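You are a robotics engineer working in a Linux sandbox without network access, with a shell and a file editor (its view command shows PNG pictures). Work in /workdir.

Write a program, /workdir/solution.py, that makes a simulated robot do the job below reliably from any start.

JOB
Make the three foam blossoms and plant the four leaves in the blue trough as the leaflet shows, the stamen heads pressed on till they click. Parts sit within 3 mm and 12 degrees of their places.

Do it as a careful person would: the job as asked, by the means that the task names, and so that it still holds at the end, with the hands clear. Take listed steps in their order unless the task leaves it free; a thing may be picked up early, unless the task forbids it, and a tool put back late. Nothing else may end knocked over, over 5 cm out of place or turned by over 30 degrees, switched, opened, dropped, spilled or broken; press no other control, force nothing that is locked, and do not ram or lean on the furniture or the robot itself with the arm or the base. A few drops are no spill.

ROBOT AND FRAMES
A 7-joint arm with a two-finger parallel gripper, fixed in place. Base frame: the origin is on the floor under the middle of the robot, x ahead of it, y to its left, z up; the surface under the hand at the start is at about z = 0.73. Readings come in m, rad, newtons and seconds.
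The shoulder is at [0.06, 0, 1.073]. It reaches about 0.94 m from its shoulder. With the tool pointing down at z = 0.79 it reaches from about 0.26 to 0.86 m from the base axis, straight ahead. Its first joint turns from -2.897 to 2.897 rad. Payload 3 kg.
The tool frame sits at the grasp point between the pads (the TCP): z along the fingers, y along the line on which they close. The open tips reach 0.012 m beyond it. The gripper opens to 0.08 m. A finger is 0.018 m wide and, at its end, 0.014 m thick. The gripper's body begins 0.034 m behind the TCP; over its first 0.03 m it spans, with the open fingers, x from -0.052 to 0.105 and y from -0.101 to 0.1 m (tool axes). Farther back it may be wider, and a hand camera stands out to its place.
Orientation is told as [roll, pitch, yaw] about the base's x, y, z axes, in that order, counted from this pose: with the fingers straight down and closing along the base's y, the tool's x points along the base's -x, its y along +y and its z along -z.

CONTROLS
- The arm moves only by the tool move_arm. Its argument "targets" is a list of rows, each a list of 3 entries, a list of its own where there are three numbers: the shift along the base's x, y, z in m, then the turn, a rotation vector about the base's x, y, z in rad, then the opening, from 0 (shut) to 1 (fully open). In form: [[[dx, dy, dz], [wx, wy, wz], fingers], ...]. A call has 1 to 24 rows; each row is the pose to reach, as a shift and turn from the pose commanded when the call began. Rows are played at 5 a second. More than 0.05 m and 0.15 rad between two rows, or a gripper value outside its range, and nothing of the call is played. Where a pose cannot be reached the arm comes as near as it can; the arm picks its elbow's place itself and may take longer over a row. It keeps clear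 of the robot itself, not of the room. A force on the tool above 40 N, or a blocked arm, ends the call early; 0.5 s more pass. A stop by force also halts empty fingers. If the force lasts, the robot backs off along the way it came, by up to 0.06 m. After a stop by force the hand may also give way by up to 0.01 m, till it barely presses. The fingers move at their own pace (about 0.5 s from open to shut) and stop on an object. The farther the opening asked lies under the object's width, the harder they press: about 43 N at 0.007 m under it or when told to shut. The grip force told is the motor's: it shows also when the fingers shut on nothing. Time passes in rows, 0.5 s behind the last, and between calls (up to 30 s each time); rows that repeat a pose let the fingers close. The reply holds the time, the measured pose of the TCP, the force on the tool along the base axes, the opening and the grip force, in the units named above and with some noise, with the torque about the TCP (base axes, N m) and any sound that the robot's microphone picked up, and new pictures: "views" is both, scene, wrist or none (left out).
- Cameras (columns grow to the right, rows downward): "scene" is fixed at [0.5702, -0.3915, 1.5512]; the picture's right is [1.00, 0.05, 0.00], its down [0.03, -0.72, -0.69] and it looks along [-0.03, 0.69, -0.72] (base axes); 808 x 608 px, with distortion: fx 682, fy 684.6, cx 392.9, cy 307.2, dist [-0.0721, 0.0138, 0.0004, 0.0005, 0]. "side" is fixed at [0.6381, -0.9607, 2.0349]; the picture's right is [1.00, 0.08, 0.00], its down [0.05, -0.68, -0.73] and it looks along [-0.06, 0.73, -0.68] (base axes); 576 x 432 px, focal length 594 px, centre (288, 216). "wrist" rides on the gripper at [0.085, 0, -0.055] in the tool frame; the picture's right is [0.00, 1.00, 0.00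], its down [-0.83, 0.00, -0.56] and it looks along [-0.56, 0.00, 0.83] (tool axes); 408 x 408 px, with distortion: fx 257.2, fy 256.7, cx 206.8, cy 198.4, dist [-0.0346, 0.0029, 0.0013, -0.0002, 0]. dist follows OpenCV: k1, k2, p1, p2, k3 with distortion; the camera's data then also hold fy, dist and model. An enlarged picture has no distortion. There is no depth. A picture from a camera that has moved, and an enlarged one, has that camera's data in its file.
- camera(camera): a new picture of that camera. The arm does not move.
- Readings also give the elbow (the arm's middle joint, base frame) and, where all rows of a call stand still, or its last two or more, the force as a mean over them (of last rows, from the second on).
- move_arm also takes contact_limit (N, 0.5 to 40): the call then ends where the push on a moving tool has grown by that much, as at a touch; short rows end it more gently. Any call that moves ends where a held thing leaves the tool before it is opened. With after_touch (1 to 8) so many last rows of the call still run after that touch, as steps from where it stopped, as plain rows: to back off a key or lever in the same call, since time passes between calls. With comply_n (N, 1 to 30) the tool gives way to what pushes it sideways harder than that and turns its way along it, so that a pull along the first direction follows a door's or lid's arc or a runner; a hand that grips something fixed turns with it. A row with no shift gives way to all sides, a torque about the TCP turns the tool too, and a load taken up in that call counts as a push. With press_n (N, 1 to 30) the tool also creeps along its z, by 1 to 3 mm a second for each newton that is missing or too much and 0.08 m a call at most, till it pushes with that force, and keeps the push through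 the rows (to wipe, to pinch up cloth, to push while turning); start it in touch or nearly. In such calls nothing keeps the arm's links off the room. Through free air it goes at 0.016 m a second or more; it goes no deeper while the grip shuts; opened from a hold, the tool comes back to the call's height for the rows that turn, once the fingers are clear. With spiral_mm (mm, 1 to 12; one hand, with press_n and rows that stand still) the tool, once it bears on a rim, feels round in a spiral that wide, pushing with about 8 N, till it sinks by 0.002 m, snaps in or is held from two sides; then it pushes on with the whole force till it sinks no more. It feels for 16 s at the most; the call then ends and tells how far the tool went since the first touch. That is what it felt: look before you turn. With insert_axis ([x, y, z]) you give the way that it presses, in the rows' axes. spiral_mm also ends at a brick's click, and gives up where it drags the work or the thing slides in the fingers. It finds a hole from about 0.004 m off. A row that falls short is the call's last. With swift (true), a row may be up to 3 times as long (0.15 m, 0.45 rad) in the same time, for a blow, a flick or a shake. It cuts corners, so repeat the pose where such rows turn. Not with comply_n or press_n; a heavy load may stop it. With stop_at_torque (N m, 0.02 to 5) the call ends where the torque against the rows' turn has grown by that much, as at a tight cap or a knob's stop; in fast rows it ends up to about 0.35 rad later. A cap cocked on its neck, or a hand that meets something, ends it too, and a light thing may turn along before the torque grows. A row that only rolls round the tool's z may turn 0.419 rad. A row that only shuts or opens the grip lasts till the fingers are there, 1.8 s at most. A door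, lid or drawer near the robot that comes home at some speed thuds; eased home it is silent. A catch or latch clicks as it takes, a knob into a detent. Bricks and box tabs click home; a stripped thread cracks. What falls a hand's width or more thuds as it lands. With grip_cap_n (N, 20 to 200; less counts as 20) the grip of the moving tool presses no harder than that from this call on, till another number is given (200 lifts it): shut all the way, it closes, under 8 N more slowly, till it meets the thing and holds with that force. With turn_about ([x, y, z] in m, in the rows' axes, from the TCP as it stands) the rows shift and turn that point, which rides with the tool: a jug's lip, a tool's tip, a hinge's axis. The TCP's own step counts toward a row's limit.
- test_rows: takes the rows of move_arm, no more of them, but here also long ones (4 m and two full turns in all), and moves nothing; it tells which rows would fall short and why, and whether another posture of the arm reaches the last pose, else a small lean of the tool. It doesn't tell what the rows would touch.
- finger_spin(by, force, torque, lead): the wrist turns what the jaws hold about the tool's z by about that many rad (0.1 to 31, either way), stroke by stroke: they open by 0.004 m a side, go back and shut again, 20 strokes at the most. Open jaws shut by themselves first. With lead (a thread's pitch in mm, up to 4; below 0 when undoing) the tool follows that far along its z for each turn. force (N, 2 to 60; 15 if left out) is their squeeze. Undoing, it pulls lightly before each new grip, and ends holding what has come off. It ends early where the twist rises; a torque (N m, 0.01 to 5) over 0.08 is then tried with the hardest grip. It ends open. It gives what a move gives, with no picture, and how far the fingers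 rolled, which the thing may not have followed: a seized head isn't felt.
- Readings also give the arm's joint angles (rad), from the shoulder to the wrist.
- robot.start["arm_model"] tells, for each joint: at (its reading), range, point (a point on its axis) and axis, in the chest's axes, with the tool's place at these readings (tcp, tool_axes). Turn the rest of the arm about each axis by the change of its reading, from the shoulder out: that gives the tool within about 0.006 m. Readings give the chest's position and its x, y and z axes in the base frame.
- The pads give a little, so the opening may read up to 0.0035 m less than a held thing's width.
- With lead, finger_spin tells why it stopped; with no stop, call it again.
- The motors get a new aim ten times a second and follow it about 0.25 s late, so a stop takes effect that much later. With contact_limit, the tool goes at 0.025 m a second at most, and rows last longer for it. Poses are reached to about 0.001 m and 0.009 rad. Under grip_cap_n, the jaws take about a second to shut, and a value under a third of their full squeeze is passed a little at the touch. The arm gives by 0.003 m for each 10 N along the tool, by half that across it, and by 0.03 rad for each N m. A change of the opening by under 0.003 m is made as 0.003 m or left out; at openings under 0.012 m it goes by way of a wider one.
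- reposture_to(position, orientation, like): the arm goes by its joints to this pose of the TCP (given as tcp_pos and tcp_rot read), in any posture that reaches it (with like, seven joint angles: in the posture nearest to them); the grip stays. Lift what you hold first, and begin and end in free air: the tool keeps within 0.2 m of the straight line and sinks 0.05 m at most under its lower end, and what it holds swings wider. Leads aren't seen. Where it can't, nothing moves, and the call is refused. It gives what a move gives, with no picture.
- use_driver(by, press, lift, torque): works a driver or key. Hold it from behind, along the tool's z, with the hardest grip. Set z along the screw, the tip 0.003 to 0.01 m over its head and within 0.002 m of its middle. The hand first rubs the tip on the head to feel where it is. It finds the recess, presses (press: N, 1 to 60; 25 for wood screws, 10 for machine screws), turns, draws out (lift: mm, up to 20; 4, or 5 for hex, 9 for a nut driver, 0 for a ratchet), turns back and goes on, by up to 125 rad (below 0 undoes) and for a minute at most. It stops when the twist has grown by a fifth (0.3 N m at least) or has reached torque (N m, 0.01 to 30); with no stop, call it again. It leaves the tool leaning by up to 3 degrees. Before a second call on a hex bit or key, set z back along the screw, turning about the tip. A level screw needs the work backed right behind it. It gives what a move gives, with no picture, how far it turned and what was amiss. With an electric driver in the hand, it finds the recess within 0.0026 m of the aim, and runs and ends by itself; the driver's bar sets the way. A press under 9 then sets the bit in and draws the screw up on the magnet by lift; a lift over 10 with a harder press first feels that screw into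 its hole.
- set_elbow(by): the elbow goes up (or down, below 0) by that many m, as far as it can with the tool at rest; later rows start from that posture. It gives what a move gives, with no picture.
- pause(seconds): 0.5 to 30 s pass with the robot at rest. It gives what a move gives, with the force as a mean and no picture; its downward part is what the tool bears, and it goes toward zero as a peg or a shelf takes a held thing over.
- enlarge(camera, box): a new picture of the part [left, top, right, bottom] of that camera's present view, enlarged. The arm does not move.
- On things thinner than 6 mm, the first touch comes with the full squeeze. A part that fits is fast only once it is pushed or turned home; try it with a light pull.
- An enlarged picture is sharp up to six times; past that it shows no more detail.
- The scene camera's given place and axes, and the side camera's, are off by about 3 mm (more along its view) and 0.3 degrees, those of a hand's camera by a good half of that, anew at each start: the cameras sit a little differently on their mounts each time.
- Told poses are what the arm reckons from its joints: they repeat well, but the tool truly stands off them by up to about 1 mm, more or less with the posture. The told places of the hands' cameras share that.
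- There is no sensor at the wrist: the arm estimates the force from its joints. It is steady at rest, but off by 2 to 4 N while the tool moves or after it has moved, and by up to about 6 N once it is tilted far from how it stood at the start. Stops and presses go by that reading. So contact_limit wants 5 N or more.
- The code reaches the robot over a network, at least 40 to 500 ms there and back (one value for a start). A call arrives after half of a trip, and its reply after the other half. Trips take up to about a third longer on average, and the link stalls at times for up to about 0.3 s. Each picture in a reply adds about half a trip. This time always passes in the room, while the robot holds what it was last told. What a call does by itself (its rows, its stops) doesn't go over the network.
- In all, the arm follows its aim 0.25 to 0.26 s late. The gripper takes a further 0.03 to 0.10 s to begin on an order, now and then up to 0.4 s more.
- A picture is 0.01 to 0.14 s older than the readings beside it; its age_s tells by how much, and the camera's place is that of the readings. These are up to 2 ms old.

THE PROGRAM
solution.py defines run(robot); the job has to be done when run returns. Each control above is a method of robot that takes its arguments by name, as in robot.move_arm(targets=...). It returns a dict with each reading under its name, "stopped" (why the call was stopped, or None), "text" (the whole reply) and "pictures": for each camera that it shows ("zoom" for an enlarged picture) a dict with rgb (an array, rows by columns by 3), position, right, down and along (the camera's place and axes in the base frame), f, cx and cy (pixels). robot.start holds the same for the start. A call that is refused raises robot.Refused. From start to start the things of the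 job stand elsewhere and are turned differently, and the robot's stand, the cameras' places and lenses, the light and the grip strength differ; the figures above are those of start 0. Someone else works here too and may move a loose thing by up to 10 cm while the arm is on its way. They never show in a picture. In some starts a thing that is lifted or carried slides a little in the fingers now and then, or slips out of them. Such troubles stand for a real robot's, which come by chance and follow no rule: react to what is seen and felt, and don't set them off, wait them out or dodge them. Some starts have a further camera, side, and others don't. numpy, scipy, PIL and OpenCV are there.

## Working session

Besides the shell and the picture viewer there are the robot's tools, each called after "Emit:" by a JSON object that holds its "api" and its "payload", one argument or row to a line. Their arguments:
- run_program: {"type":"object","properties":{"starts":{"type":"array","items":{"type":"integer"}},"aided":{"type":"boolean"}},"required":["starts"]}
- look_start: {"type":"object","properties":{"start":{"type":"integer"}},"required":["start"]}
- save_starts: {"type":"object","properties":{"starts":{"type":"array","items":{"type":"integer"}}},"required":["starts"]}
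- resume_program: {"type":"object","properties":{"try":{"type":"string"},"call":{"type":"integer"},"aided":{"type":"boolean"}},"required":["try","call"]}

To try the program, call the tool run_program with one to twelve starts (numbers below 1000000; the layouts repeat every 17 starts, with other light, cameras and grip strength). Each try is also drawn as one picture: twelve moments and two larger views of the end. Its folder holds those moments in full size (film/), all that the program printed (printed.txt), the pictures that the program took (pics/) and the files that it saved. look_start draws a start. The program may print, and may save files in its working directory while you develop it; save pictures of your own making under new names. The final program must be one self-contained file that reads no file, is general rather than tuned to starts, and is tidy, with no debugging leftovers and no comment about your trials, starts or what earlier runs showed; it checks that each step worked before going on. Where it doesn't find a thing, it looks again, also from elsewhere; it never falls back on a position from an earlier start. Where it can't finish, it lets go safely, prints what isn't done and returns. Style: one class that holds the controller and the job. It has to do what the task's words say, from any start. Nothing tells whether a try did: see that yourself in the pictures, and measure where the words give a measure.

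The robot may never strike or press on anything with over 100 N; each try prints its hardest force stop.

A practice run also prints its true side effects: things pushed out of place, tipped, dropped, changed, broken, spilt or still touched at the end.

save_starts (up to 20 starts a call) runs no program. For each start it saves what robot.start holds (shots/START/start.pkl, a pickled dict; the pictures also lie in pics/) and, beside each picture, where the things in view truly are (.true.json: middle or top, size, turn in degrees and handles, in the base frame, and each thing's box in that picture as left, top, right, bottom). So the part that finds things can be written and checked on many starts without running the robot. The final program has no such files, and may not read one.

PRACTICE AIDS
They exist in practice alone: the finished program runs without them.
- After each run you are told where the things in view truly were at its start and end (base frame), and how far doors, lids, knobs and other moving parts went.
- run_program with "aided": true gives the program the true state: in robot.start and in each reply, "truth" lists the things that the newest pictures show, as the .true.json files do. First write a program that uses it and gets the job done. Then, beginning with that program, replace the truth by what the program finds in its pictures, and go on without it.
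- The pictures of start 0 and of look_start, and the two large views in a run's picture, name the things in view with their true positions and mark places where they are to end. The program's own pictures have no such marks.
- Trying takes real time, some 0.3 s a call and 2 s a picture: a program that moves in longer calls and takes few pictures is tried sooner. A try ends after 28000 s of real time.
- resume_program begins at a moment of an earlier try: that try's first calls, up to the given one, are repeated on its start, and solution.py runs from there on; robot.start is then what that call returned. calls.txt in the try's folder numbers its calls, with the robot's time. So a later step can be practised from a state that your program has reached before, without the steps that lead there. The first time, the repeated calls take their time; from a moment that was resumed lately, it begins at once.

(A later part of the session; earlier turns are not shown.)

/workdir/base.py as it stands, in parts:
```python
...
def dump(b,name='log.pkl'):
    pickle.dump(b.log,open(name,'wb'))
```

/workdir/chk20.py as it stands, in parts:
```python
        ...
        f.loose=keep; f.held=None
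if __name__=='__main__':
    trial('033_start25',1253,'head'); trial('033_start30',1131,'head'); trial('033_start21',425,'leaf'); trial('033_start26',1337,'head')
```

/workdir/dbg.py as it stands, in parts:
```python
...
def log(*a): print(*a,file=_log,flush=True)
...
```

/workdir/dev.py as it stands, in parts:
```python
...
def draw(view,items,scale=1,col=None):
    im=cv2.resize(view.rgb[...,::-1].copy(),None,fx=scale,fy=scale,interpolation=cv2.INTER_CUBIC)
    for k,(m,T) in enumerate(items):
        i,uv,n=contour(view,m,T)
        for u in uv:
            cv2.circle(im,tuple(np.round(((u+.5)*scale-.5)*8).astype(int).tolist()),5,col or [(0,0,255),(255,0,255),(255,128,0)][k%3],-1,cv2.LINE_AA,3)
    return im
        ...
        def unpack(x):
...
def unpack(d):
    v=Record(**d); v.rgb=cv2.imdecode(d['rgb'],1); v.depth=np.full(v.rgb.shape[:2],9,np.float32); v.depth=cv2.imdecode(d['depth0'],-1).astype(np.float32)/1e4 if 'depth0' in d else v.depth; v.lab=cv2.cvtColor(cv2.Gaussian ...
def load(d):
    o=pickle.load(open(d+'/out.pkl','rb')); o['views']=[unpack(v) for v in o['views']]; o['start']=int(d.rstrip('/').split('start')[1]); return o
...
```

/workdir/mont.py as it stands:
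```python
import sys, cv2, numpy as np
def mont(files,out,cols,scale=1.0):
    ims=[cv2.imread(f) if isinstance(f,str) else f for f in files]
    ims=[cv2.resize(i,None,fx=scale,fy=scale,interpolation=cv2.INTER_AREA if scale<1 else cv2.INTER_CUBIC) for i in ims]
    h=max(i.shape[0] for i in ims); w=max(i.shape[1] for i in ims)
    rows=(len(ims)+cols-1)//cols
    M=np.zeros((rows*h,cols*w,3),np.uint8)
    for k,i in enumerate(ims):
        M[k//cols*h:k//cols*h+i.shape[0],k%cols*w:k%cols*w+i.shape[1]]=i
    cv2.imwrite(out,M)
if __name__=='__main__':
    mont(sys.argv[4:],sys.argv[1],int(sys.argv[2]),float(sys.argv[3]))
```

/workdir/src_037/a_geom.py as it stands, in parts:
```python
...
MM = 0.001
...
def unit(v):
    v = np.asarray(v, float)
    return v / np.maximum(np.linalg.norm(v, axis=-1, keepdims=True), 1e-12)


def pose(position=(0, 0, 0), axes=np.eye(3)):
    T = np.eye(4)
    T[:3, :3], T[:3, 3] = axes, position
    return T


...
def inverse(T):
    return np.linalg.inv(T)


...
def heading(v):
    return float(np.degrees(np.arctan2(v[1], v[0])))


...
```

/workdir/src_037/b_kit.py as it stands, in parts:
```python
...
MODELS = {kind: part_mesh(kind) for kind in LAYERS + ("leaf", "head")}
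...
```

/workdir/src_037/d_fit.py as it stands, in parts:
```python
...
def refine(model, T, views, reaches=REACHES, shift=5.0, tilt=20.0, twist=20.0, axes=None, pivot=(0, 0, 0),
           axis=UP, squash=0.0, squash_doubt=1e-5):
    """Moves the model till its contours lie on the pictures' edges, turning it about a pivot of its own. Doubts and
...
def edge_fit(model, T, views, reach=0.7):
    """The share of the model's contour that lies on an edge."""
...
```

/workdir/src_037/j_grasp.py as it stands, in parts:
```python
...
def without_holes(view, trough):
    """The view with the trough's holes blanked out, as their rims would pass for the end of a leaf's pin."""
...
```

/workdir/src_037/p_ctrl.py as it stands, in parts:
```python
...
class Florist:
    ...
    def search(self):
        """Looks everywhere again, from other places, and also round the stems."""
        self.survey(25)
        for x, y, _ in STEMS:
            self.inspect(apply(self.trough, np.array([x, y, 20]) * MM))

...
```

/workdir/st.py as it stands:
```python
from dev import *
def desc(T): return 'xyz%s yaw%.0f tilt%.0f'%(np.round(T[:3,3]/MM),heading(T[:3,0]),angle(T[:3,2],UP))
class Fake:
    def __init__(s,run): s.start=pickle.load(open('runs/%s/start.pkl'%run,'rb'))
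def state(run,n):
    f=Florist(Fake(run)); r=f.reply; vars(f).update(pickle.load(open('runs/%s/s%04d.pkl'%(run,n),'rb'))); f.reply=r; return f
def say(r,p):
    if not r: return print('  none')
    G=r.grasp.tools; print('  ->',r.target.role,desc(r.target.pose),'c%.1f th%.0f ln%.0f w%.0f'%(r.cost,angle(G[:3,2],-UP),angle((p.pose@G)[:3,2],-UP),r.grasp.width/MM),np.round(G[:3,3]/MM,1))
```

View /workdir/v/a.png

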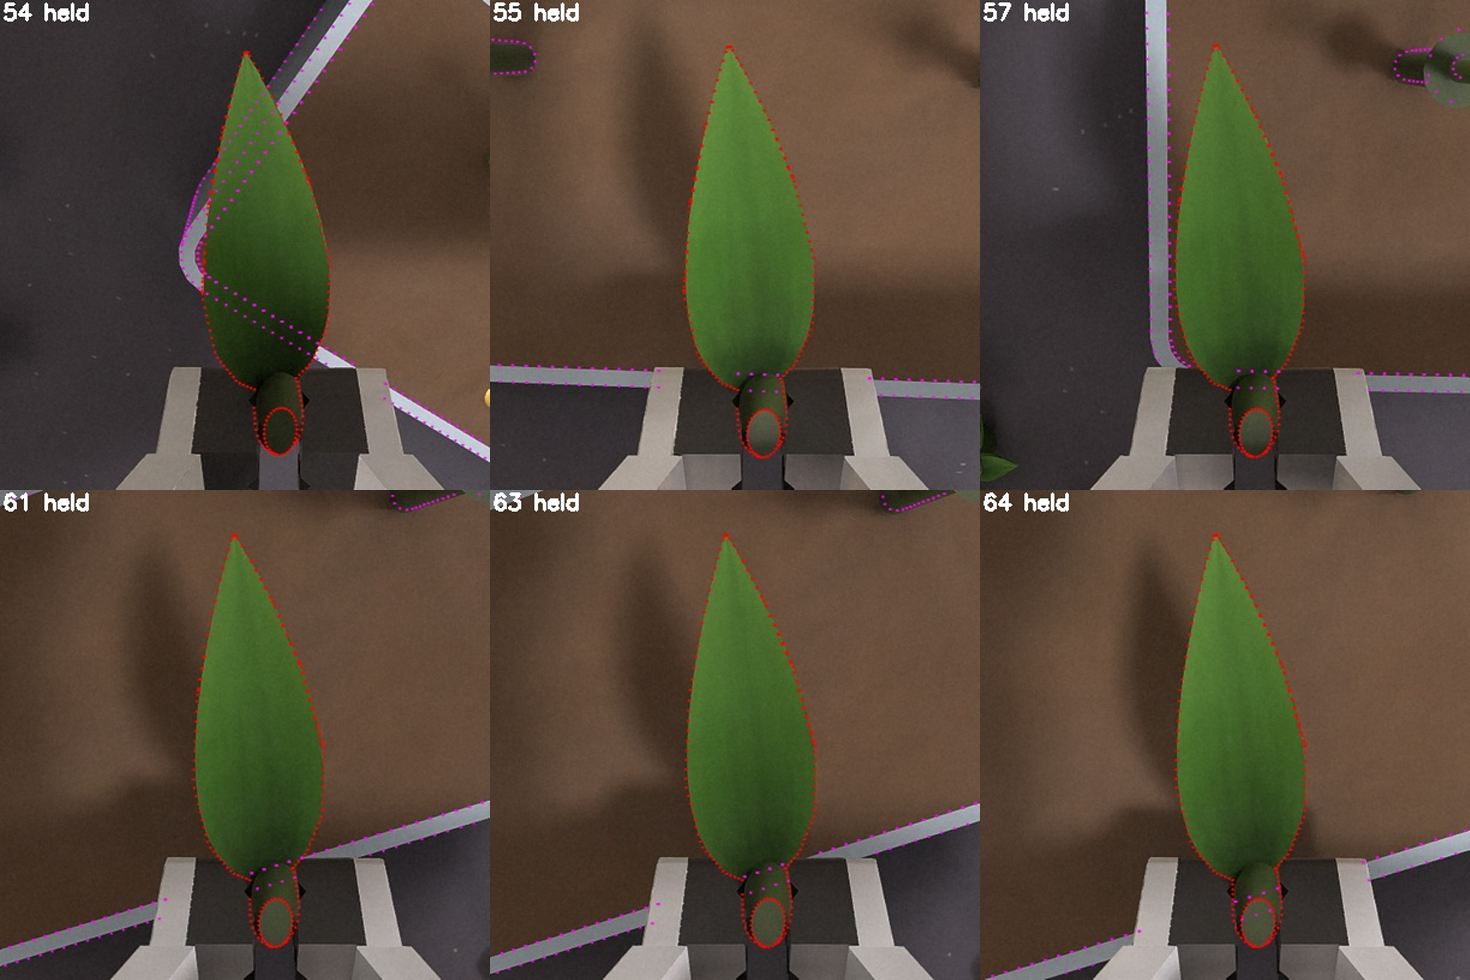

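```bash
cd /workdir && export OMP_NUM_THREADS=1 OPENBLAS_NUM_THREADS=1 && cat > chk22.py <<'E'
from dev import *
import re
def inhand(run,d):
    v,Ts=pickle.load(open('%s/%s.pkl'%(run,d),'rb')); T=inverse(v['tool'])@Ts[0]; return T,v
rows=[]
for run in sys.argv[1:]:
    cur=None; seq=None
    for l in open(run+'/log.txt'):
        if l.startswith('=='): cur=l[3:7]; seq=None; H=[]; call=re.search(r'#(\d+)',l)[1]
        if cur!='leaf': continue
        m=re.search(r'held moved([\d.]+).* fit([\d.]+) .* (d\d+) .* w([\d.]+)',l)
        if m: H.append((m[3],float(m[2]),float(m[1]),float(m[4])))
        if l.startswith('  hover ') : role=l.split()[1]; hv=H[-1]; touch=False
        if 'changed by as much' in l: touch=True
        if l.startswith('  lower') and role!='rest':
            T,v=inhand(run,hv[0]); a=unit(T[:3,2]*[1,0,1])
            if seq is None:
                seq=[run[-2:],call,role[0],round(np.degrees(np.arctan2(a[0],-a[2]))),np.round(unit(T[:3,0]),1),hv[3],'']; rows.append(seq)
            seq[-1]+=('H' if 'True' in l else 'T' if touch else 'v')
for r in sorted(rows,key=lambda r:(abs(r[3])>45,r[4][0]>0.3,r[4][0]>-.3,r[3])): print(*r)
E
python chk22.py runs/037_start2[0-7] runs/037_start31 | awk '{printf "%s | ", $0; if (NR%2==0) print ""}'
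```

```text
24 208 s -30 [-0.9  0.   0.5] 6.1 H | 20 89 s -10 [-1.   0.1  0.2] 6.2 H | 
20 585 h -10 [-1.  -0.   0.2] 6.0 H | 24 170 h -9 [-1.   0.   0.2] 6.7 H | 
24 483 h -9 [-1.   0.   0.2] 6.7 H | 26 670 h -9 [-1.  -0.   0.2] 6.8 H | 
22 648 h -8 [-1.   0.   0.1] 6.0 H | 21 576 h -3 [-1.   0.1  0. ] 6.5 H | 
20 446 s -2 [-1.  0.  0.] 6.5 H | 31 464 h -2 [-1.  -0.1  0. ] 6.7 H | 
22 342 h -1 [-1. -0.  0.] 6.0 H | 23 425 h -1 [-1.   0.1  0. ] 6.4 H | 
21 133 h 0 [-1.  0.  0.] 6.5 H | 23 483 h 0 [-1. -0.  0.] 6.9 H | 
24 296 h 0 [-1.  0.  0.] 6.4 H | 26 555 h 0 [-1.  0. -0.] 6.8 H | 
27 130 h 0 [-1. -0.  0.] 6.1 H | 27 385 h 0 [-1. -0.  0.] 6.4 H | 
31 263 h 0 [-1.   0.2 -0. ] 6.9 H | 20 128 h 1 [-1. -0. -0.] 6.7 H | 
22 302 s 1 [-1.  -0.1 -0. ] 6.4 H | 26 332 h 1 [-1. -0. -0.] 6.8 H | 
27 479 h 1 [-1.  0. -0.] 6.4 H | 31 172 h 1 [-1.  0. -0.] 6.2 H | 
26 452 h 2 [-1.   0.1 -0. ] 6.8 H | 22 165 h 4 [-1.   0.  -0.1] 6.4 H | 
20 495 h 0 [ 1.   0.1 -0. ] 6.2 H | 20 173 h 1 [ 1.  -0.2  0. ] 6.7 H | 
21 256 h 1 [ 1.  -0.1  0. ] 6.7 H | 21 444 s 1 [ 1. -0.  0.] 6.5 H | 
22 440 h 1 [ 1. -0.  0.] 6.6 H | 27 307 h 1 [ 1. -0.  0.] 6.4 H | 
21 484 h 2 [ 1. -0.  0.] 7.0 H | 23 660 h 2 [1.  0.1 0. ] 6.7 H | 
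31 420 h 2 [ 1. -0.  0.] 6.2 H | 23 571 h 3 [ 1.  -0.   0.1] 6.7 H | 
23 749 h 3 [ 1.  -0.1  0. ] 6.4 H | 24 247 h 4 [ 1.  -0.1  0.1] 6.7 H | 
20 362 s 20 [ 0.9 -0.1  0.3] 6.5 TTTTH | 26 286 s 20 [ 0.9 -0.1  0.3] 6.4 H | 
31 382 s 20 [ 0.9 -0.1  0.3] 6.2 H | 23 390 s 25 [ 0.9 -0.1  0.4] 6.2 H | 
21 173 s 66 [-0.2 -0.9 -0.5] 6.7 TTTH | 23 174 s 67 [-0.1 -1.  -0.3] 6.7 TTTH | 
20 543 s 69 [ 0.1 -0.8  0.5] 6.0 H | 22 604 s 71 [-0.1 -0.9 -0.5] 6.3 H | 
27 343 s 71 [-0.1 -0.9 -0.4] 6.7 H | 22 120 s 72 [-0.1 -0.9 -0.5] 6.3 H | 
23 349 s 72 [-0.2 -0.9 -0.4] 6.4 H | 27 422 s 72 [-0.2 -0.9 -0.5] 6.1 TH | 
23 698 s 73 [-0.1 -0.9 -0.4] 6.4 H | 22 201 s 74 [-0.1 -0.9 -0.5] 6.3 TTTTTH | 
22 484 s 76 [-0.1 -0.9 -0.5] 6.1 TTTTTT | 21 521 s 78 [-0.1 -1.  -0.3] 7.0 H | 
24 129 s 80 [-0.1 -0.8 -0.6] 6.1 H | 31 222 s 80 [-0.1 -0.7 -0.7] 6.2 H | 
21 381 s 82 [-0.   0.9 -0.5] 7.0 vH | 26 412 s 82 [-0.  -0.9 -0.5] 6.8 H | 
26 637 s 82 [-0.  -0.9 -0.5] 6.8 H | 27 253 s 82 [-0.1  0.8 -0.6] 6.1 TH | 
31 124 s 82 [-0.  -0.8 -0.6] 6.2 TH | 21 85 s 83 [ 0.  -0.8 -0.5] 6.3 TH | 
23 517 s 83 [-0.   0.8 -0.6] 6.2 TH | 23 608 s 83 [-0.   0.9 -0.5] 6.7 TH | 
24 380 s 83 [ 0.  -0.8 -0.5] 6.4 TTTvTH | 26 125 s 83 [-0.  -0.9 -0.5] 6.4 TTTTTH | 
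26 490 s 83 [-0.  -0.9 -0.5] 6.4 vTH | 20 252 s 84 [-0.  -0.9 -0.5] 6.2 TTTTTH | 
31 335 s 84 [-0.  -0.9 -0.5] 6.2 H | 26 225 s 92 [ 0.1 -0.8 -0.6] 6.4 TH | 
22 378 s 50 [ 0.6 -0.2  0.8] 6.2 TTH | 27 95 s 51 [ 0.6 -0.1  0.8] 6.1 H | 
```

```bash
cd /workdir && export OMP_NUM_THREADS=1 OPENBLAS_NUM_THREADS=1 && cat > chk23.py <<'E'
from dev import *
import re
TR=[(0, 0), (1, 0), (0.3, 1.3), (0.3, -1.3), (-1.3, 0), (2.3, 0)]
def tip(run,d):
    v,Ts=pickle.load(open('%s/%s.pkl'%(run,d),'rb')); T=inverse(v['tool'])@Ts[0]; a=unit(T[:3,2]*[1,0,1])
    return (T[:3,3]-16*MM*a)/MM,np.degrees(np.arctan2(a[0],-a[2])),T[1,2]/np.linalg.norm(T[:3,2]),T[:3,3]/MM
for run in sys.argv[1:]:
    cur=None; seq=None
    for l in list(open(run+'/log.txt'))+['== end #0']:
        if l.startswith('=='):
            if seq and abs(seq[0])>45: print(run[-2:],*seq[1:])
            cur=l[3:7]; seq=None; H=[]; call=re.search(r'#(\d+)',l)[1]; k=0
        if cur!='leaf': continue
        if l.startswith(' plan'): G=re.search(r'G (\[.*\] th\d+)',l)[1].replace('  ',' ')
        m=re.search(r'held moved([\d.]+).* fit([\d.]+) .* (d\d+) .* w([\d.]+)',l)
        if m: H.append(m[3])
        if l.startswith('  hover ') : role=l.split()[1]; hv=H[-1]; touch=False
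        if 'changed by as much' in l: touch=True
        if l.startswith('  lower') and role!='rest':
            t,a,y,o=tip(run,hv)
            if seq is None: t0,a0,y0,o0=tip(run,H[0]); seq=[a,hv,G[-4:],'first z%.1f o%.1f a%.0f y%.1f/%.0f;'%(t0[2],o0[2],a0,t0[1],57*y0),'hov y%.1f/%.0f'%(t[1],57*y)]
            seq.append('%.1f%s%s'%(t[2]+TR[k][0],'' if not TR[k][1] else '+-'[TR[k][1]<0],'H' if 'True' in l else 'T' if touch else 'v')); k+=1
E
python chk23.py runs/037_start2[0-7] runs/037_start31
```

```text
20 d039 th80 first z10.8 o8.8 a83 y-1.1/3; hov y-0.3/0 7.1T 8.9T 8.1+T 7.2-T 8.1T 10.9H
20 d081 th70 first z17.5 o11.2 a67 y0.8/-3; hov y0.6/-3 16.4H
21 d015 th80 first z10.5 o7.8 a80 y0.0/0; hov y-0.3/1 7.8T 11.0H
21 d029 th60 first z18.9 o11.1 a61 y0.1/-0; hov y-0.2/1 15.5T 16.0T 17.5+T 17.6-H
21 d066 th80 first z12.1 o9.4 a80 y0.2/-1; hov y0.2/-1 11.3v 13.3H
21 d087 th80 first z11.0 o7.9 a79 y0.0/-0; hov y0.1/-1 11.9H
22 d020 th70 first z15.3 o9.9 a70 y-0.1/-0; hov y-0.5/1 14.8H
22 d033 th70 first z14.6 o9.6 a72 y-1.1/4; hov y-0.2/-0 10.9T 13.5T 11.6+T 11.1-T 9.0T 12.6H
22 d060 th60 first z25.4 o16.7 a57 y-0.1/-0; hov y0.8/-3 31.4T 27.5T 26.0+H
22 d076 th70 first z16.9 o11.3 a69 y-0.0/-1; hov y-0.4/0 10.8T 11.1T 13.1+T 12.3-T 10.2T 13.7T
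22 d098 th70 first z12.4 o8.2 a75 y-1.1/4; hov y-1.0/3 15.0H
23 d029 th70 first z15.4 o9.8 a70 y0.2/-1; hov y0.0/-0 18.0T 19.3T 18.2+T 17.5-H
23 d054 th70 first z13.3 o8.3 a72 y-0.3/2; hov y-0.0/-0 12.8H
23 d079 th80 first z12.9 o10.3 a81 y0.1/-1; hov y0.0/-1 10.0T 11.8H
23 d092 th80 first z10.8 o8.3 a81 y-0.0/-1; hov y0.2/-1 9.4T 10.8H
23 d106 th70 first z12.7 o8.8 a76 y-0.8/3; hov y-0.0/-0 12.8H
24 d021 th80 first z11.8 o8.9 a79 y0.1/1; hov y-0.1/1 10.9H
24 d055 th80 first z12.6 o9.6 a79 y0.2/1; hov y-0.3/2 9.5T 10.1T 9.7+T 9.3-v 8.2T 11.7H
26 d020 th80 first z12.3 o9.2 a79 y-0.1/0; hov y-0.2/1 8.9T 9.2T 8.5+T 8.6-T 6.9T 10.2H
26 d035 th90 first z11.0 o10.6 a89 y-0.7/2; hov y-0.4/1 5.7T 8.1H
26 d062 th80 first z11.4 o8.6 a80 y-0.1/0; hov y-0.3/1 10.1H
26 d075 th80 first z11.8 o9.0 a80 y-0.1/1; hov y-0.4/1 9.4v 13.2T 11.7+H
26 d095 th80 first z11.6 o8.8 a80 y-0.1/0; hov y-0.3/1 10.1H
27 d017 th50 first z29.5 o19.4 a51 y-0.5/2; hov y-0.9/3 29.2H
27 d041 th80 first z12.0 o9.3 a80 y0.1/-0; hov y0.3/-1 10.8T 11.7H
27 d056 th70 first z12.5 o8.5 a75 y-1.0/4; hov y0.1/0 15.5H
27 d070 th70 first z14.3 o9.6 a73 y-0.4/2; hov y0.2/-0 13.8T 15.9H
31 d020 th80 first z8.9 o7.3 a84 y-1.0/3; hov y-0.6/2 10.5T 11.0H
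31 d033 th80 first z14.6 o11.6 a79 y-0.2/0; hov y-0.3/0 14.0H
31 d049 th80 first z12.0 o9.7 a82 y-0.9/2; hov y-0.2/0 9.7H
```

```bash
cd /workdir && python mont.py v/a.png 4 1 runs/037_start20/d038.jpg runs/037_start20/d039.jpg runs/037_start22/d075.jpg runs/037_start22/d076.jpg runs/037_start26/d019.jpg runs/037_start26/d020.jpg runs/037_start24/d054.jpg runs/037_start24/d055.jpg
```

```text
(no output)
```

View /workdir/v/a.png

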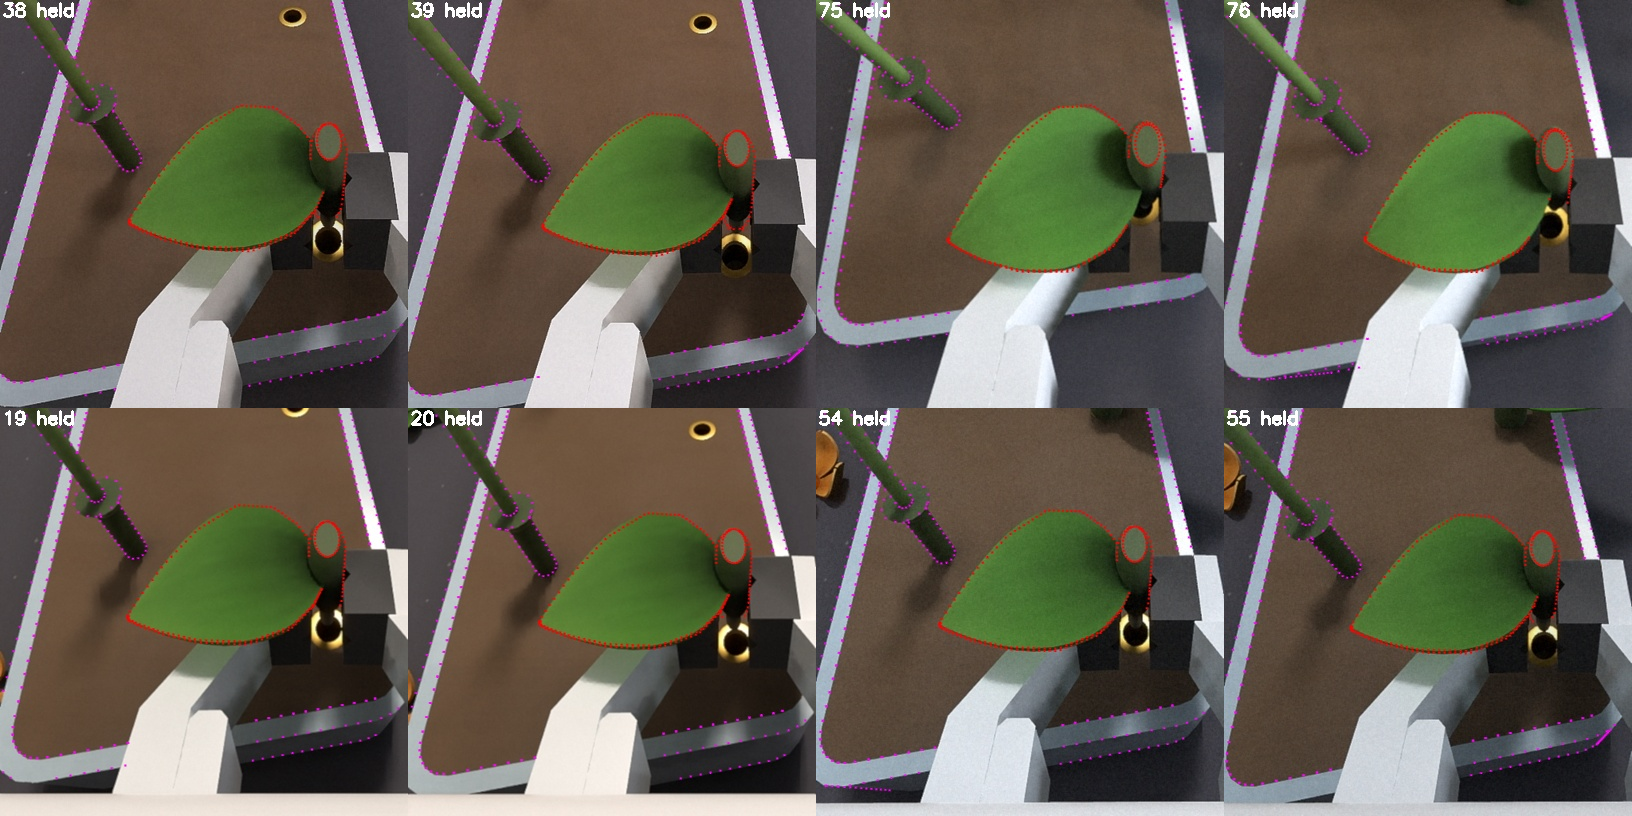

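```bash
cd /workdir && export OMP_NUM_THREADS=1 OPENBLAS_NUM_THREADS=1 && cat > chk24.py <<'E'
from dev import *
import re
def get(run,d):
    v,Ts=pickle.load(open('%s/%s.pkl'%(run,d),'rb')); v=unpack(v); return without_holes(v,v.screens[1][0]),inverse(v.tool)@Ts[0]
def tip(T): a=unit(T[:3,2]*[1,0,1]); return (T[:3,3]-16*MM*a)[2]/MM
M=MODELS['leaf']; ims=[]
for run in sys.argv[1:]:
    for l in list(open(run+'/log.txt')):
        if l.startswith('=='): cur=l[3:7]; H=[]
        if cur!='leaf': continue
        m=re.search(r'held moved([\d.]+).* fit([\d.]+) .* (d\d+) .* w([\d.]+)',l)
        if m:
            H.append(m[3])
            if len(H)==2:
                v0,T0=get(run,H[0]); v1,T1=get(run,H[1])
                if abs(unit(T0[:3,2])[2])>0.7 or not 4<float(m[4])<12: continue
                r=refine(M,v1.tool@T0,[v1],(1.2,.7,.5),shift=.15,tilt=.5,twist=.5); S=inverse(v1.tool)@r.pose
                print(run[-2:],H,'first %.2f/%.2f'%(edge_fit(M,v0.tool@T0,[v0]),edge_fit(M,v0.tool@T0,[v0],.35)),'kept %.2f/%.2f'%(edge_fit(M,v1.tool@T0,[v1]),edge_fit(M,v1.tool@T0,[v1],.35)),'refit %.2f/%.2f'%(edge_fit(M,v1.tool@T1,[v1]),edge_fit(M,v1.tool@T1,[v1],.35)),'tight %.2f'%r.fit,'tip %.1f %.1f %.1f'%(tip(T0),tip(S),tip(T1)))
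                if (run[-2:],H[0]) in [('20','d037'),('22','d074'),('26','d018'),('24','d053')] or len(ims)<0: ims+=[draw(v0,[(M,v0.tool@T0)]),draw(v1,[(M,v1.tool@T0)])]
cv2.imwrite('v/a.png',np.vstack([np.hstack(ims[:4]),np.hstack(ims[4:8])]))
E
python chk24.py runs/037_start2[0-7] runs/037_start31
```

```text
Traceback (most recent call last):
  File "/workdir/chk24.py", line 10, in <module>
    if cur!='leaf': continue
       ^^^
NameError: name 'cur' is not defined. Did you mean: 'chr'?
```

```bash
cd /workdir && export OMP_NUM_THREADS=1 OPENBLAS_NUM_THREADS=1 && sed -i 's/^M=MODELS\[.leaf.\]; ims=\[\]/&; cur=None/' chk24.py && python chk24.py runs/037_start2[0-7] runs/037_start31
```

```text
20 ['d035', 'd036'] first 0.74/0.50 kept 0.59/0.44 refit 0.83/0.52 tight 0.68 tip 10.8 10.7 12.9
20 ['d080', 'd081'] first 0.88/0.70 kept 0.98/0.82 refit 0.98/0.86 tight 0.99 tip 17.5 17.5 16.4
21 ['d014', 'd015'] first 0.91/0.63 kept 0.72/0.48 refit 0.87/0.62 tight 0.86 tip 10.5 10.5 7.8
21 ['d027', 'd028'] first 0.93/0.72 kept 0.70/0.40 refit 0.90/0.56 tight 0.72 tip 18.9 18.9 14.4
21 ['d063', 'd064'] first 0.90/0.63 kept 0.82/0.55 refit 0.88/0.58 tight 0.94 tip 12.1 12.1 14.0
21 ['d086', 'd087'] first 0.94/0.78 kept 0.96/0.85 refit 0.97/0.88 tight 0.96 tip 11.0 11.1 11.9
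22 ['d014', 'd015'] first 0.88/0.74 kept 0.91/0.78 refit 0.94/0.82 tight 0.92 tip -2.3 -2.3 -2.5
22 ['d018', 'd019'] first 0.84/0.54 kept 0.92/0.49 refit 0.87/0.63 tight 0.86 tip 15.3 15.3 13.1
22 ['d030', 'd031'] first 0.74/0.46 kept 0.65/0.45 refit 0.75/0.56 tight 0.74 tip 14.6 14.6 14.2
22 ['d058', 'd059'] first 0.90/0.75 kept 0.86/0.44 refit 0.92/0.76 tight 0.90 tip 25.4 25.5 30.8
22 ['d074', 'd075'] first 0.66/0.35 kept 0.65/0.32 refit 0.85/0.62 tight 0.81 tip 16.9 16.9 12.8
22 ['d095', 'd096'] first 0.77/0.42 kept 0.77/0.44 refit 0.85/0.51 tight 0.76 tip 12.4 12.4 9.9
23 ['d027', 'd028'] first 0.89/0.72 kept 0.96/0.73 refit 0.97/0.78 tight 0.96 tip 15.4 15.4 17.6
23 ['d053', 'd054'] first 0.89/0.62 kept 0.41/0.28 refit 0.99/0.89 tight 0.62 tip 13.3 13.2 12.8
23 ['d077', 'd078'] first 0.83/0.62 kept 0.79/0.64 refit 0.91/0.75 tight 0.86 tip 12.9 12.9 11.5
23 ['d091', 'd092'] first 0.91/0.62 kept 0.84/0.56 refit 0.89/0.70 tight 0.93 tip 10.8 10.7 9.4
23 ['d104', 'd105'] first 0.80/0.54 kept 0.68/0.44 refit 0.99/0.86 tight 0.72 tip 12.7 12.6 12.9
24 ['d020', 'd021'] first 0.88/0.66 kept 0.88/0.60 refit 0.98/0.77 tight 0.98 tip 11.8 11.8 10.9
24 ['d049', 'd050'] first 0.87/0.56 kept 0.59/0.47 refit 0.86/0.60 tight 0.68 tip 5.5 5.5 6.4
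24 ['d053', 'd054'] first 0.82/0.59 kept 0.77/0.45 refit 0.94/0.66 tight 0.90 tip 12.6 12.6 10.7
26 ['d018', 'd019'] first 0.83/0.58 kept 0.80/0.51 refit 0.94/0.70 tight 0.92 tip 12.3 12.2 9.5
26 ['d034', 'd035'] first 0.77/0.53 kept 0.72/0.58 refit 0.80/0.68 tight 0.73 tip 11.0 10.9 5.7
26 ['d061', 'd062'] first 0.88/0.65 kept 0.81/0.55 refit 0.95/0.69 tight 0.92 tip 11.4 11.3 10.1
26 ['d072', 'd073'] first 0.81/0.57 kept 0.64/0.33 refit 0.90/0.62 tight 0.84 tip 11.8 11.7 12.3
26 ['d094', 'd095'] first 0.88/0.65 kept 0.80/0.52 refit 0.96/0.71 tight 0.92 tip 11.6 11.6 10.1
27 ['d016', 'd017'] first 0.88/0.75 kept 0.97/0.66 refit 0.99/0.76 tight 1.00 tip 29.5 29.4 29.2
27 ['d031', 'd032'] first 0.59/0.38 kept 0.66/0.37 refit 0.65/0.41 tight 0.62 tip 18.6 18.6 13.1
27 ['d040', 'd041'] first 0.89/0.68 kept 0.85/0.65 refit 0.92/0.74 tight 0.96 tip 12.0 12.0 10.8
27 ['d055', 'd056'] first 0.74/0.51 kept 0.70/0.43 refit 0.87/0.56 tight 0.74 tip 12.5 12.5 15.5
27 ['d069', 'd070'] first 0.81/0.57 kept 0.83/0.53 refit 0.88/0.64 tight 0.82 tip 14.3 14.3 13.8
31 ['d014', 'd015'] first 0.73/0.46 kept 0.74/0.49 refit 0.94/0.75 tight 0.72 tip 0.8 0.8 1.5
31 ['d019', 'd020'] first 0.76/0.56 kept 0.76/0.55 refit 0.90/0.62 tight 0.76 tip 8.9 8.9 10.5
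31 ['d032', 'd033'] first 0.89/0.77 kept 0.91/0.74 refit 0.95/0.76 tight 0.94 tip 14.6 14.6 14.0
31 ['d047', 'd048'] first 0.78/0.56 kept 0.28/0.18 refit 0.91/0.67 tight 0.37 tip 12.0 12.0 10.2Traceback (most recent call last):
  File "/workdir/chk24.py", line 20, in <module>
    cv2.imwrite('v/a.png',np.vstack([np.hstack(ims[:4]),np.hstack(ims[4:8])]))
                          ~~~~~~~~~^^^^^^^^^^^^^^^^^^^^^^^^^^^^^^^^^^^^^^^^^^
    return _nx.concatenate(arrs, 0, dtype=dtype, casting=casting)
           ~~~~~~~~~~~~~~~^^^^^^^^^^^^^^^^^^^^^^^^^^^^^^^^^^^^^^^
ValueError: all the input array dimensions except for the concatenation axis must match exactly, but along dimension 1, the array at index 0 has size 1632 and the array at index 1 has size 816
```

```bash
cd /workdir && export OMP_NUM_THREADS=1 OPENBLAS_NUM_THREADS=1 && cat > chk25.py <<'E'
from dev import *
import re
TR=[(0, 0), (1, 0), (0.3, 1.3), (0.3, -1.3), (-1.3, 0), (2.3, 0)]
def get(run,d):
    v,Ts=pickle.load(open('%s/%s.pkl'%(run,d),'rb')); v=unpack(v); return without_holes(v,v.screens[1][0]),inverse(v.tool)@Ts[0]
def tip(T): a=unit(T[:3,2]*[1,0,1]); return (T[:3,3]-16*MM*a)[2]/MM
def unsq(T,sq): return pose(T[:3,3],np.diag([1,1/(1-sq),1])@T[:3,:3])
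def rigid(T): return pose(T[:3,3],Rotation.from_matrix(T[:3,:3]).as_matrix())
M=MODELS['leaf']
def dataset(runs):
  D=[]
  for run in runs:
    cur=None
    for l in list(open(run+'/log.txt')):
        if l.startswith('=='): cur=l[3:7]; H=[]; k=0; hv=None
        if cur!='leaf': continue
        m=re.search(r'held moved([\d.]+).* fit([\d.]+) .*sq([\d.-]+) (d\d+) .* w([\d.]+)',l)
        if m: H.append((m[4],float(m[3]),float(m[5])))
        if l.startswith('  hover '): role=l.split()[1]; now=H[-1]; hv=hv or H[1]
        if l.startswith('  lower') and role!='rest':
            if 'True' in l:
                v0,T0=get(run,H[0][0]); v1,T1=get(run,hv[0]); T2=get(run,now[0])[1]
                if abs(unit(T0[:3,2])[2])<0.7: D.append(Record(name=run[-2:]+H[0][0],v0=v0,v1=v1,T0=rigid(unsq(T0,H[0][1])),T1=T1,z=tip(T2)+TR[k][0],k=k,sq=.93-hv[2]/12))
            k+=1
  return D
if __name__=='__main__':
  D=dataset(sorted(glob.glob('runs/037_start2[0-7]'))+['runs/037_start31','runs/037_start32']); pickle.dump(D,open('/tmp/D.pkl','wb'))
  def rep(name,e,f=None): e=np.array(e); print('%-30s mean %.2f rms %.2f >1.5: %d/%d'%(name,e.mean(),np.sqrt((e**2).mean()),(abs(e)>1.5).sum(),len(e)),'fit %.3f'%np.mean(f) if f else '')
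  rep('first',[tip(d.T0)-d.z for d in D]); rep('hover',[tip(d.T1)-d.z for d in D])
  for shift,tilt in [(2,6),((.4,1,.4),6),((.4,1,1),6),((1,1,.4),6),((.2,1,.2),6),((.4,1,.4),2),((.2,1,.2),1.5)]:
    e=[];F=[]
    for d in D:
        ax=d.v1.tool[:3,:3]; r=refine(M,d.v1.tool@d.T0,[d.v1],shift=shift,tilt=tilt,twist=6,axes=ax,pivot=(0,0,.003),axis=ax[:,1],squash=d.sq,squash_doubt=.1*d.sq)
        e.append(tip(inverse(d.v1.tool)@r.pose)-d.z); F.append(r.fit)
    rep(str((shift,tilt)),e,F)
E
python chk25.py
```

```text
first                          mean 0.30 rms 1.75 >1.5: 12/34 
hover                          mean -0.19 rms 2.15 >1.5: 10/34 
(2, 6)                         mean -0.52 rms 1.74 >1.5: 11/34 fit 0.871
((0.4, 1, 0.4), 6)             mean 0.09 rms 1.63 >1.5: 10/34 fit 0.862
((0.4, 1, 1), 6)               mean -0.22 rms 1.66 >1.5: 13/34 fit 0.873
((1, 1, 0.4), 6)               mean 0.08 rms 1.64 >1.5: 10/34 fit 0.861
((0.2, 1, 0.2), 6)             mean 0.18 rms 1.66 >1.5: 11/34 fit 0.863
((0.4, 1, 0.4), 2)             mean 0.15 rms 1.65 >1.5: 12/34 fit 0.883
((0.2, 1, 0.2), 1.5)           mean 0.23 rms 1.67 >1.5: 11/34 fit 0.876
```

```bash
cd /workdir && export OMP_NUM_THREADS=1 OPENBLAS_NUM_THREADS=1
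cat src/e_find.py; head -12 runs/037_start28/log.txt | cut -c1-160; python - <<'E'
from st import *
for r in sorted(glob.glob('runs/037_*')):
    n=int(sorted(glob.glob(r+'/s[0-9]*.pkl'))[0][-8:-4]); f=state(r[5:],n); M=f.mount
    sl=np.array([[float(x) for x in l.split('[')[1].split(']')[0].split()] for l in open(r+'/log.txt') if l.startswith('  slack')])
    print(r[-2:],n,'world',f.world[:3,3],'%.2f'%heading(f.world[:3,0]),'mount',np.round(M[:3,3]/MM,1),np.round(Rotation.from_matrix(M[:3,:3]).as_rotvec()*1000,1),'bias',np.round(f.bias/MM,1),'slack',np.round(sl.mean(0),1),np.round(sl.std(0),1))
E
```

```text
# ---------------------------------------------------------------- finding the trough

SOIL_HEIGHT = 0.776


def from_above(view, T, bounds, cell):
    """The picture laid on the xy plane of T, within (left, right, near, far); rows run along y."""
    x, y = np.meshgrid(np.arange(*bounds[:2], cell), np.arange(*bounds[2:], cell))
    points = apply(T, np.dstack([x, y, 0 * x]))
    return sample(view.lab, pixels(view, points)), in_sight(view, points), points


def trough_guesses(view, height, count=4):
    """Poses at which the picture shows a bluish, light rim round darker, browner soil; the best first."""
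    cell = 3 * MM
    lab, seen, points = from_above(view, pose(UP * height), (-0.3, 1.2, -1.2, 1.2), cell)
    rim_like = (0.5 * lab[..., 0] - lab[..., 1] - lab[..., 2]) * seen
    x, y = np.meshgrid(*[np.arange(-55, 56) * cell / MM] * 2)
    guesses = []
    for degrees in range(0, 180, 3):
        along, across = np.abs(apply(spin(-degrees), np.dstack([x, y, 0 * x]))[..., :2]).transpose(2, 0, 1)
        out = np.maximum(along - 145, across - 48)
        scores = []
        for side in ((along > across + 97), (along <= across + 97)):
            rim, soil = side & (np.abs(out) < 3), side & (out < -5) & (out > -17)
            scores.append(cv2.filter2D(rim_like, -1, (rim / rim.sum() - soil / soil.sum()).astype(np.float32)))
        score = np.minimum(*scores) + scores[1]
        best = np.unravel_index(score.argmax(), score.shape)
        guesses.append((score[best], pose(points[best]) @ spin(degrees)))
    guesses.sort(key=lambda guess: -guess[0])
    return [T if T[:2, 1] @ T[:2, 3] > 0 else T @ spin(180) for _, T in guesses[:count]]


def spotted_trough(view, world):
    """The trough's best fit, in the base frame, anywhere in a view whose own frame stands at world."""
    view = Record(**{**vars(view), "eye": world @ view.eye, "screens": [(world @ T, box) for T, box in view.screens[:1]]})
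    return max((refine(MODELS["trough"], T, [view], (12, 8, 5, 3, 2), shift=20, tilt=0.3, twist=5)
                for T in trough_guesses(view, SOIL_HEIGHT)), key=lambda fit: fit.fit)


def trough_near(view, T):
    """The trough's best fit in a view that has it roughly at T. Its rim's two edges are easily mixed up."""
    shifts = np.arange(-15, 16, 5) * MM
    return max((refine(MODELS["trough"], T @ pose((x, y, 0)), [view], (4, 3, 2, 1.2), shift=1.5, tilt=0.05, twist=1)
                for x in shifts for y in shifts), key=lambda fit: fit.fit)


def calibrate(views, world, mount, reaches):
    """The trough's pose and the hand camera's true seat, from pictures of the trough."""
    doubt = np.array([30, 30, 30, 0.5, 0.5, 50, 2, 2, 2, 5, 5, 5]) * MM
    offset = np.zeros(12)
    for reach in reaches:
        rows = []
        for view in views:
            view.eye, view.screens = view.told @ mount, view.screens[:1]
            points, gradient, miss, weight, span = edge_equations(view, MODELS["trough"], world, reach * MM)
            axes = view.eye[:3, :3]
            jacobian = np.hstack([gradient, np.cross(points - world[:3, 3], gradient), -gradient @ axes,
                                  -np.cross(points - view.eye[:3, 3], gradient) @ axes])
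            rows.append((jacobian, miss, weight * 0.2, np.full(len(miss), max(0.5, span / 5))))
        step = robust_step(*map(np.concatenate, zip(*rows)), doubt ** -2.0, offset)
        offset += step
        world, mount = nudged(world, step[:6]), mount @ nudged(np.eye(4), step[6:])
    return world, mount, edge_fit(MODELS["trough"], world, views)


def camera_seat(tools, cameras):
    """The told camera's pose in the tool's frame, and the steady offset between their told places."""
    tools, cameras = np.array(tools), np.array(cameras)
    rows = np.concatenate([np.hstack([tool[:3, :3], np.eye(3)]) for tool in tools])
    seat, bias = np.linalg.lstsq(rows, (cameras - tools)[:, :3, 3].ravel(), rcond=None)[0].reshape(2, 3)
    return pose(seat, Rotation.from_matrix((inverse(tools) @ cameras)[:, :3, :3]).mean().as_matrix()), bias
leaflet [-259.9665  172.0335]
survey {'calyx': 3, 'leaf': 3, 'large': np.int64(2), 'medium': 2, 'head': 3, 'small': 2} clues 12
== leaf 4 cpu52 real240 #133 t182 tcp[389.8  70.2 141.4] ln34 w80.0 g0.2 F[ 1.4 -2.3 -0.4]
 look2 3.6s [ 305. -143.  -22.] leaf[ 306 -144] ['d012', 'd013']
 plan 0.8s xyz[ 312.3 -166.4  -34.5] yaw116.5 tilt90.2 -> stand xyz[-124.3  -30.1    8.3] yaw99.9 tilt5.0 c7.7 G [2.9 8.  3.5] th80 ln10 w12
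  held moved3.7 [-0.5  0.   9.6] xyz[ 313.2 -164.7    9.6] yaw117.5 tilt88.4 fit0.89 n16 sq0.39 d014 #156 t216 tcp[ 315.2 -164.2   19.1] ln10 w6.5 g19.0 F[ 0.9 
  held moved0.8 [-0.7  0.   9.2] xyz[-123.4  -30.2   25.1] yaw100.1 tilt6.6 fit0.95 n2 sq0.39 d015 #163 t226 tcp[-132.   -29.6   28.3] ln74 w6.5 g18.5 F[1.3 0.1
  slack [ 0.4  0.4 -0.3] fit0.93
  hover stand xyz[-123.8  -29.8    9.4] yaw99.9 tilt5.0
  held moved0.1 [-0.7  0.   9.2] xyz[-123.8  -29.5   10.7] yaw100.3 tilt5.2 fit0.95 n2 sq0.40 d016 #168 t230 tcp[-132.4  -28.3   13.9] ln75 w6.5 g18.3 F[ 1.8 -1
  lower True #169 t231 tcp[-132.4  -29.2   13. ] ln75 w6.5 g18.7 F[ 0.5 -0.4  1.6]
== leaf 4 cpu58 real297 #171 t235 tcp[-199.3  -20.4   30.3] ln75 w20.5 g0.0 F[ 3.  -1.   0.3]
20 89 world [0.5406 0.3701 0.7759] -45.16 mount [-1.4  0.1  2.4] [-3.   0.5 -0.3] bias [ 0.3 -0.5  0.7] slack [-0.1 -0.1  0. ] [0.2 0.2 0.3]
21 85 world [0.5759 0.3349 0.7761] -45.02 mount [-0.5 -0.8 -2.2] [-4.7 -1.1 -0.6] bias [-0.1  0.7  0.5] slack [ 0. -0. -0.] [0.1 0.2 0.2]
22 85 world [0.4338 0.4058 0.7759] -45.04 mount [-1.8 -0.8  0.6] [ 3.5  1.3 -4.8] bias [ 0.9 -0.3  0.7] slack [0.1 0.4 0.1] [0.2 0.4 0.1]
23 87 world [0.6112 0.3705 0.7762] -44.99 mount [-0.2  1.3  0.8] [-1.5  1.1  3.1] bias [0.3 0.7 0.5] slack [-0.4 -0.4 -0.1] [0.2 0.2 0.2]
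24 82 world [0.5407 0.4411 0.7759] -44.95 mount [ 0.8 -0.7 -0.9] [-2.9  2.7  1.1] bias [ 0.3 -0.7  0.7] slack [-0.1 -0.1  0.1] [0.2 0.2 0.1]
26 84 world [0.4343 0.4062 0.7758] -45.06 mount [-0.4  0.9 -0.9] [-0.3 -1.5  2.2] bias [ 0.6 -0.5  1.2] slack [-0.1  0.1 -0.2] [0.2 0.3 0.2]
27 86 world [0.6108 0.4413 0.776 ] -45.00 mount [-0.1  1.2  3.8] [ 2.3  1.1 -0.4] bias [-0.2 -0.6  0.7] slack [-0.  -0.1  0. ] [0.1 0.2 0.2]
28 133 world [0.5413 0.3704 0.774 ] -44.37 mount [-2.4 -1.7  3. ] [-0.7  4.9 -7. ] bias [0.8 0.2 0.8] slack [-0.1  0.   0.3] [0.6 0.7 0.3]
31 83 world [0.5755 0.4055 0.7762] -45.03 mount [-1.9 -0.3  0.8] [-0.2  2.1 -1.8] bias [-0.2 -0.7  0.5] slack [-0. -0.  0.] [0.2 0.2 0.1]
32 97 world [0.2201 0.5938 0.7763] -0.04 mount [ 1.7 -1.6  1.3] [-1.3 -2.8  1.5] bias [-0.9 -0.2  0.7] slack [ 0.2 -0.1 -0. ] [0.3 0.3 0.2]
```

```bash
cd /workdir && ls runs/037_start28/pics | grep png | head -24 | tr '\n' ' '; head -52 runs/037_start28/calls.txt | awk '{printf "%s:%s ",$1,substr($4,1,3)}'; r=runs/037_start28/pics; python mont.py v/a.png 6 0.62 $(ls $r/*zoom.png | head -18)
```

```text
000_scene.png 000_side.png 000_wrist.png 001_scene.png 004_zoom.png 010_zoom.png 017_zoom.png 022_zoom.png 029_zoom.png 036_zoom.png 043_zoom.png 050_zoom.png 051_side.png 055_zoom.png 064_zoom.png 074_zoom.png 081_zoom.png 086_zoom.png 093_zoom.png 1003_zoom.png 1009_zoom.png 100_zoom.png 1010_zoom.png 1013_zoom.png 1:cam 2:rep 3:mov 4:enl 5:rep 6:rep 7:rep 8:mov 9:enl 10:rep 11:rep 12:rep 13:rep 14:mov 15:enl 16:rep 17:rep 18:mov 19:enl 20:rep 21:rep 22:rep 23:rep 24:mov 25:enl 26:rep 27:rep 28:rep 29:rep 30:mov 31:enl 32:rep 33:rep 34:rep 35:rep 36:mov 37:enl 38:rep 39:rep 40:rep 41:rep 42:mov 43:enl 44:cam 45:rep 46:mov 47:enl 48:rep 49:rep 50:rep 51:rep 52:rep 
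```

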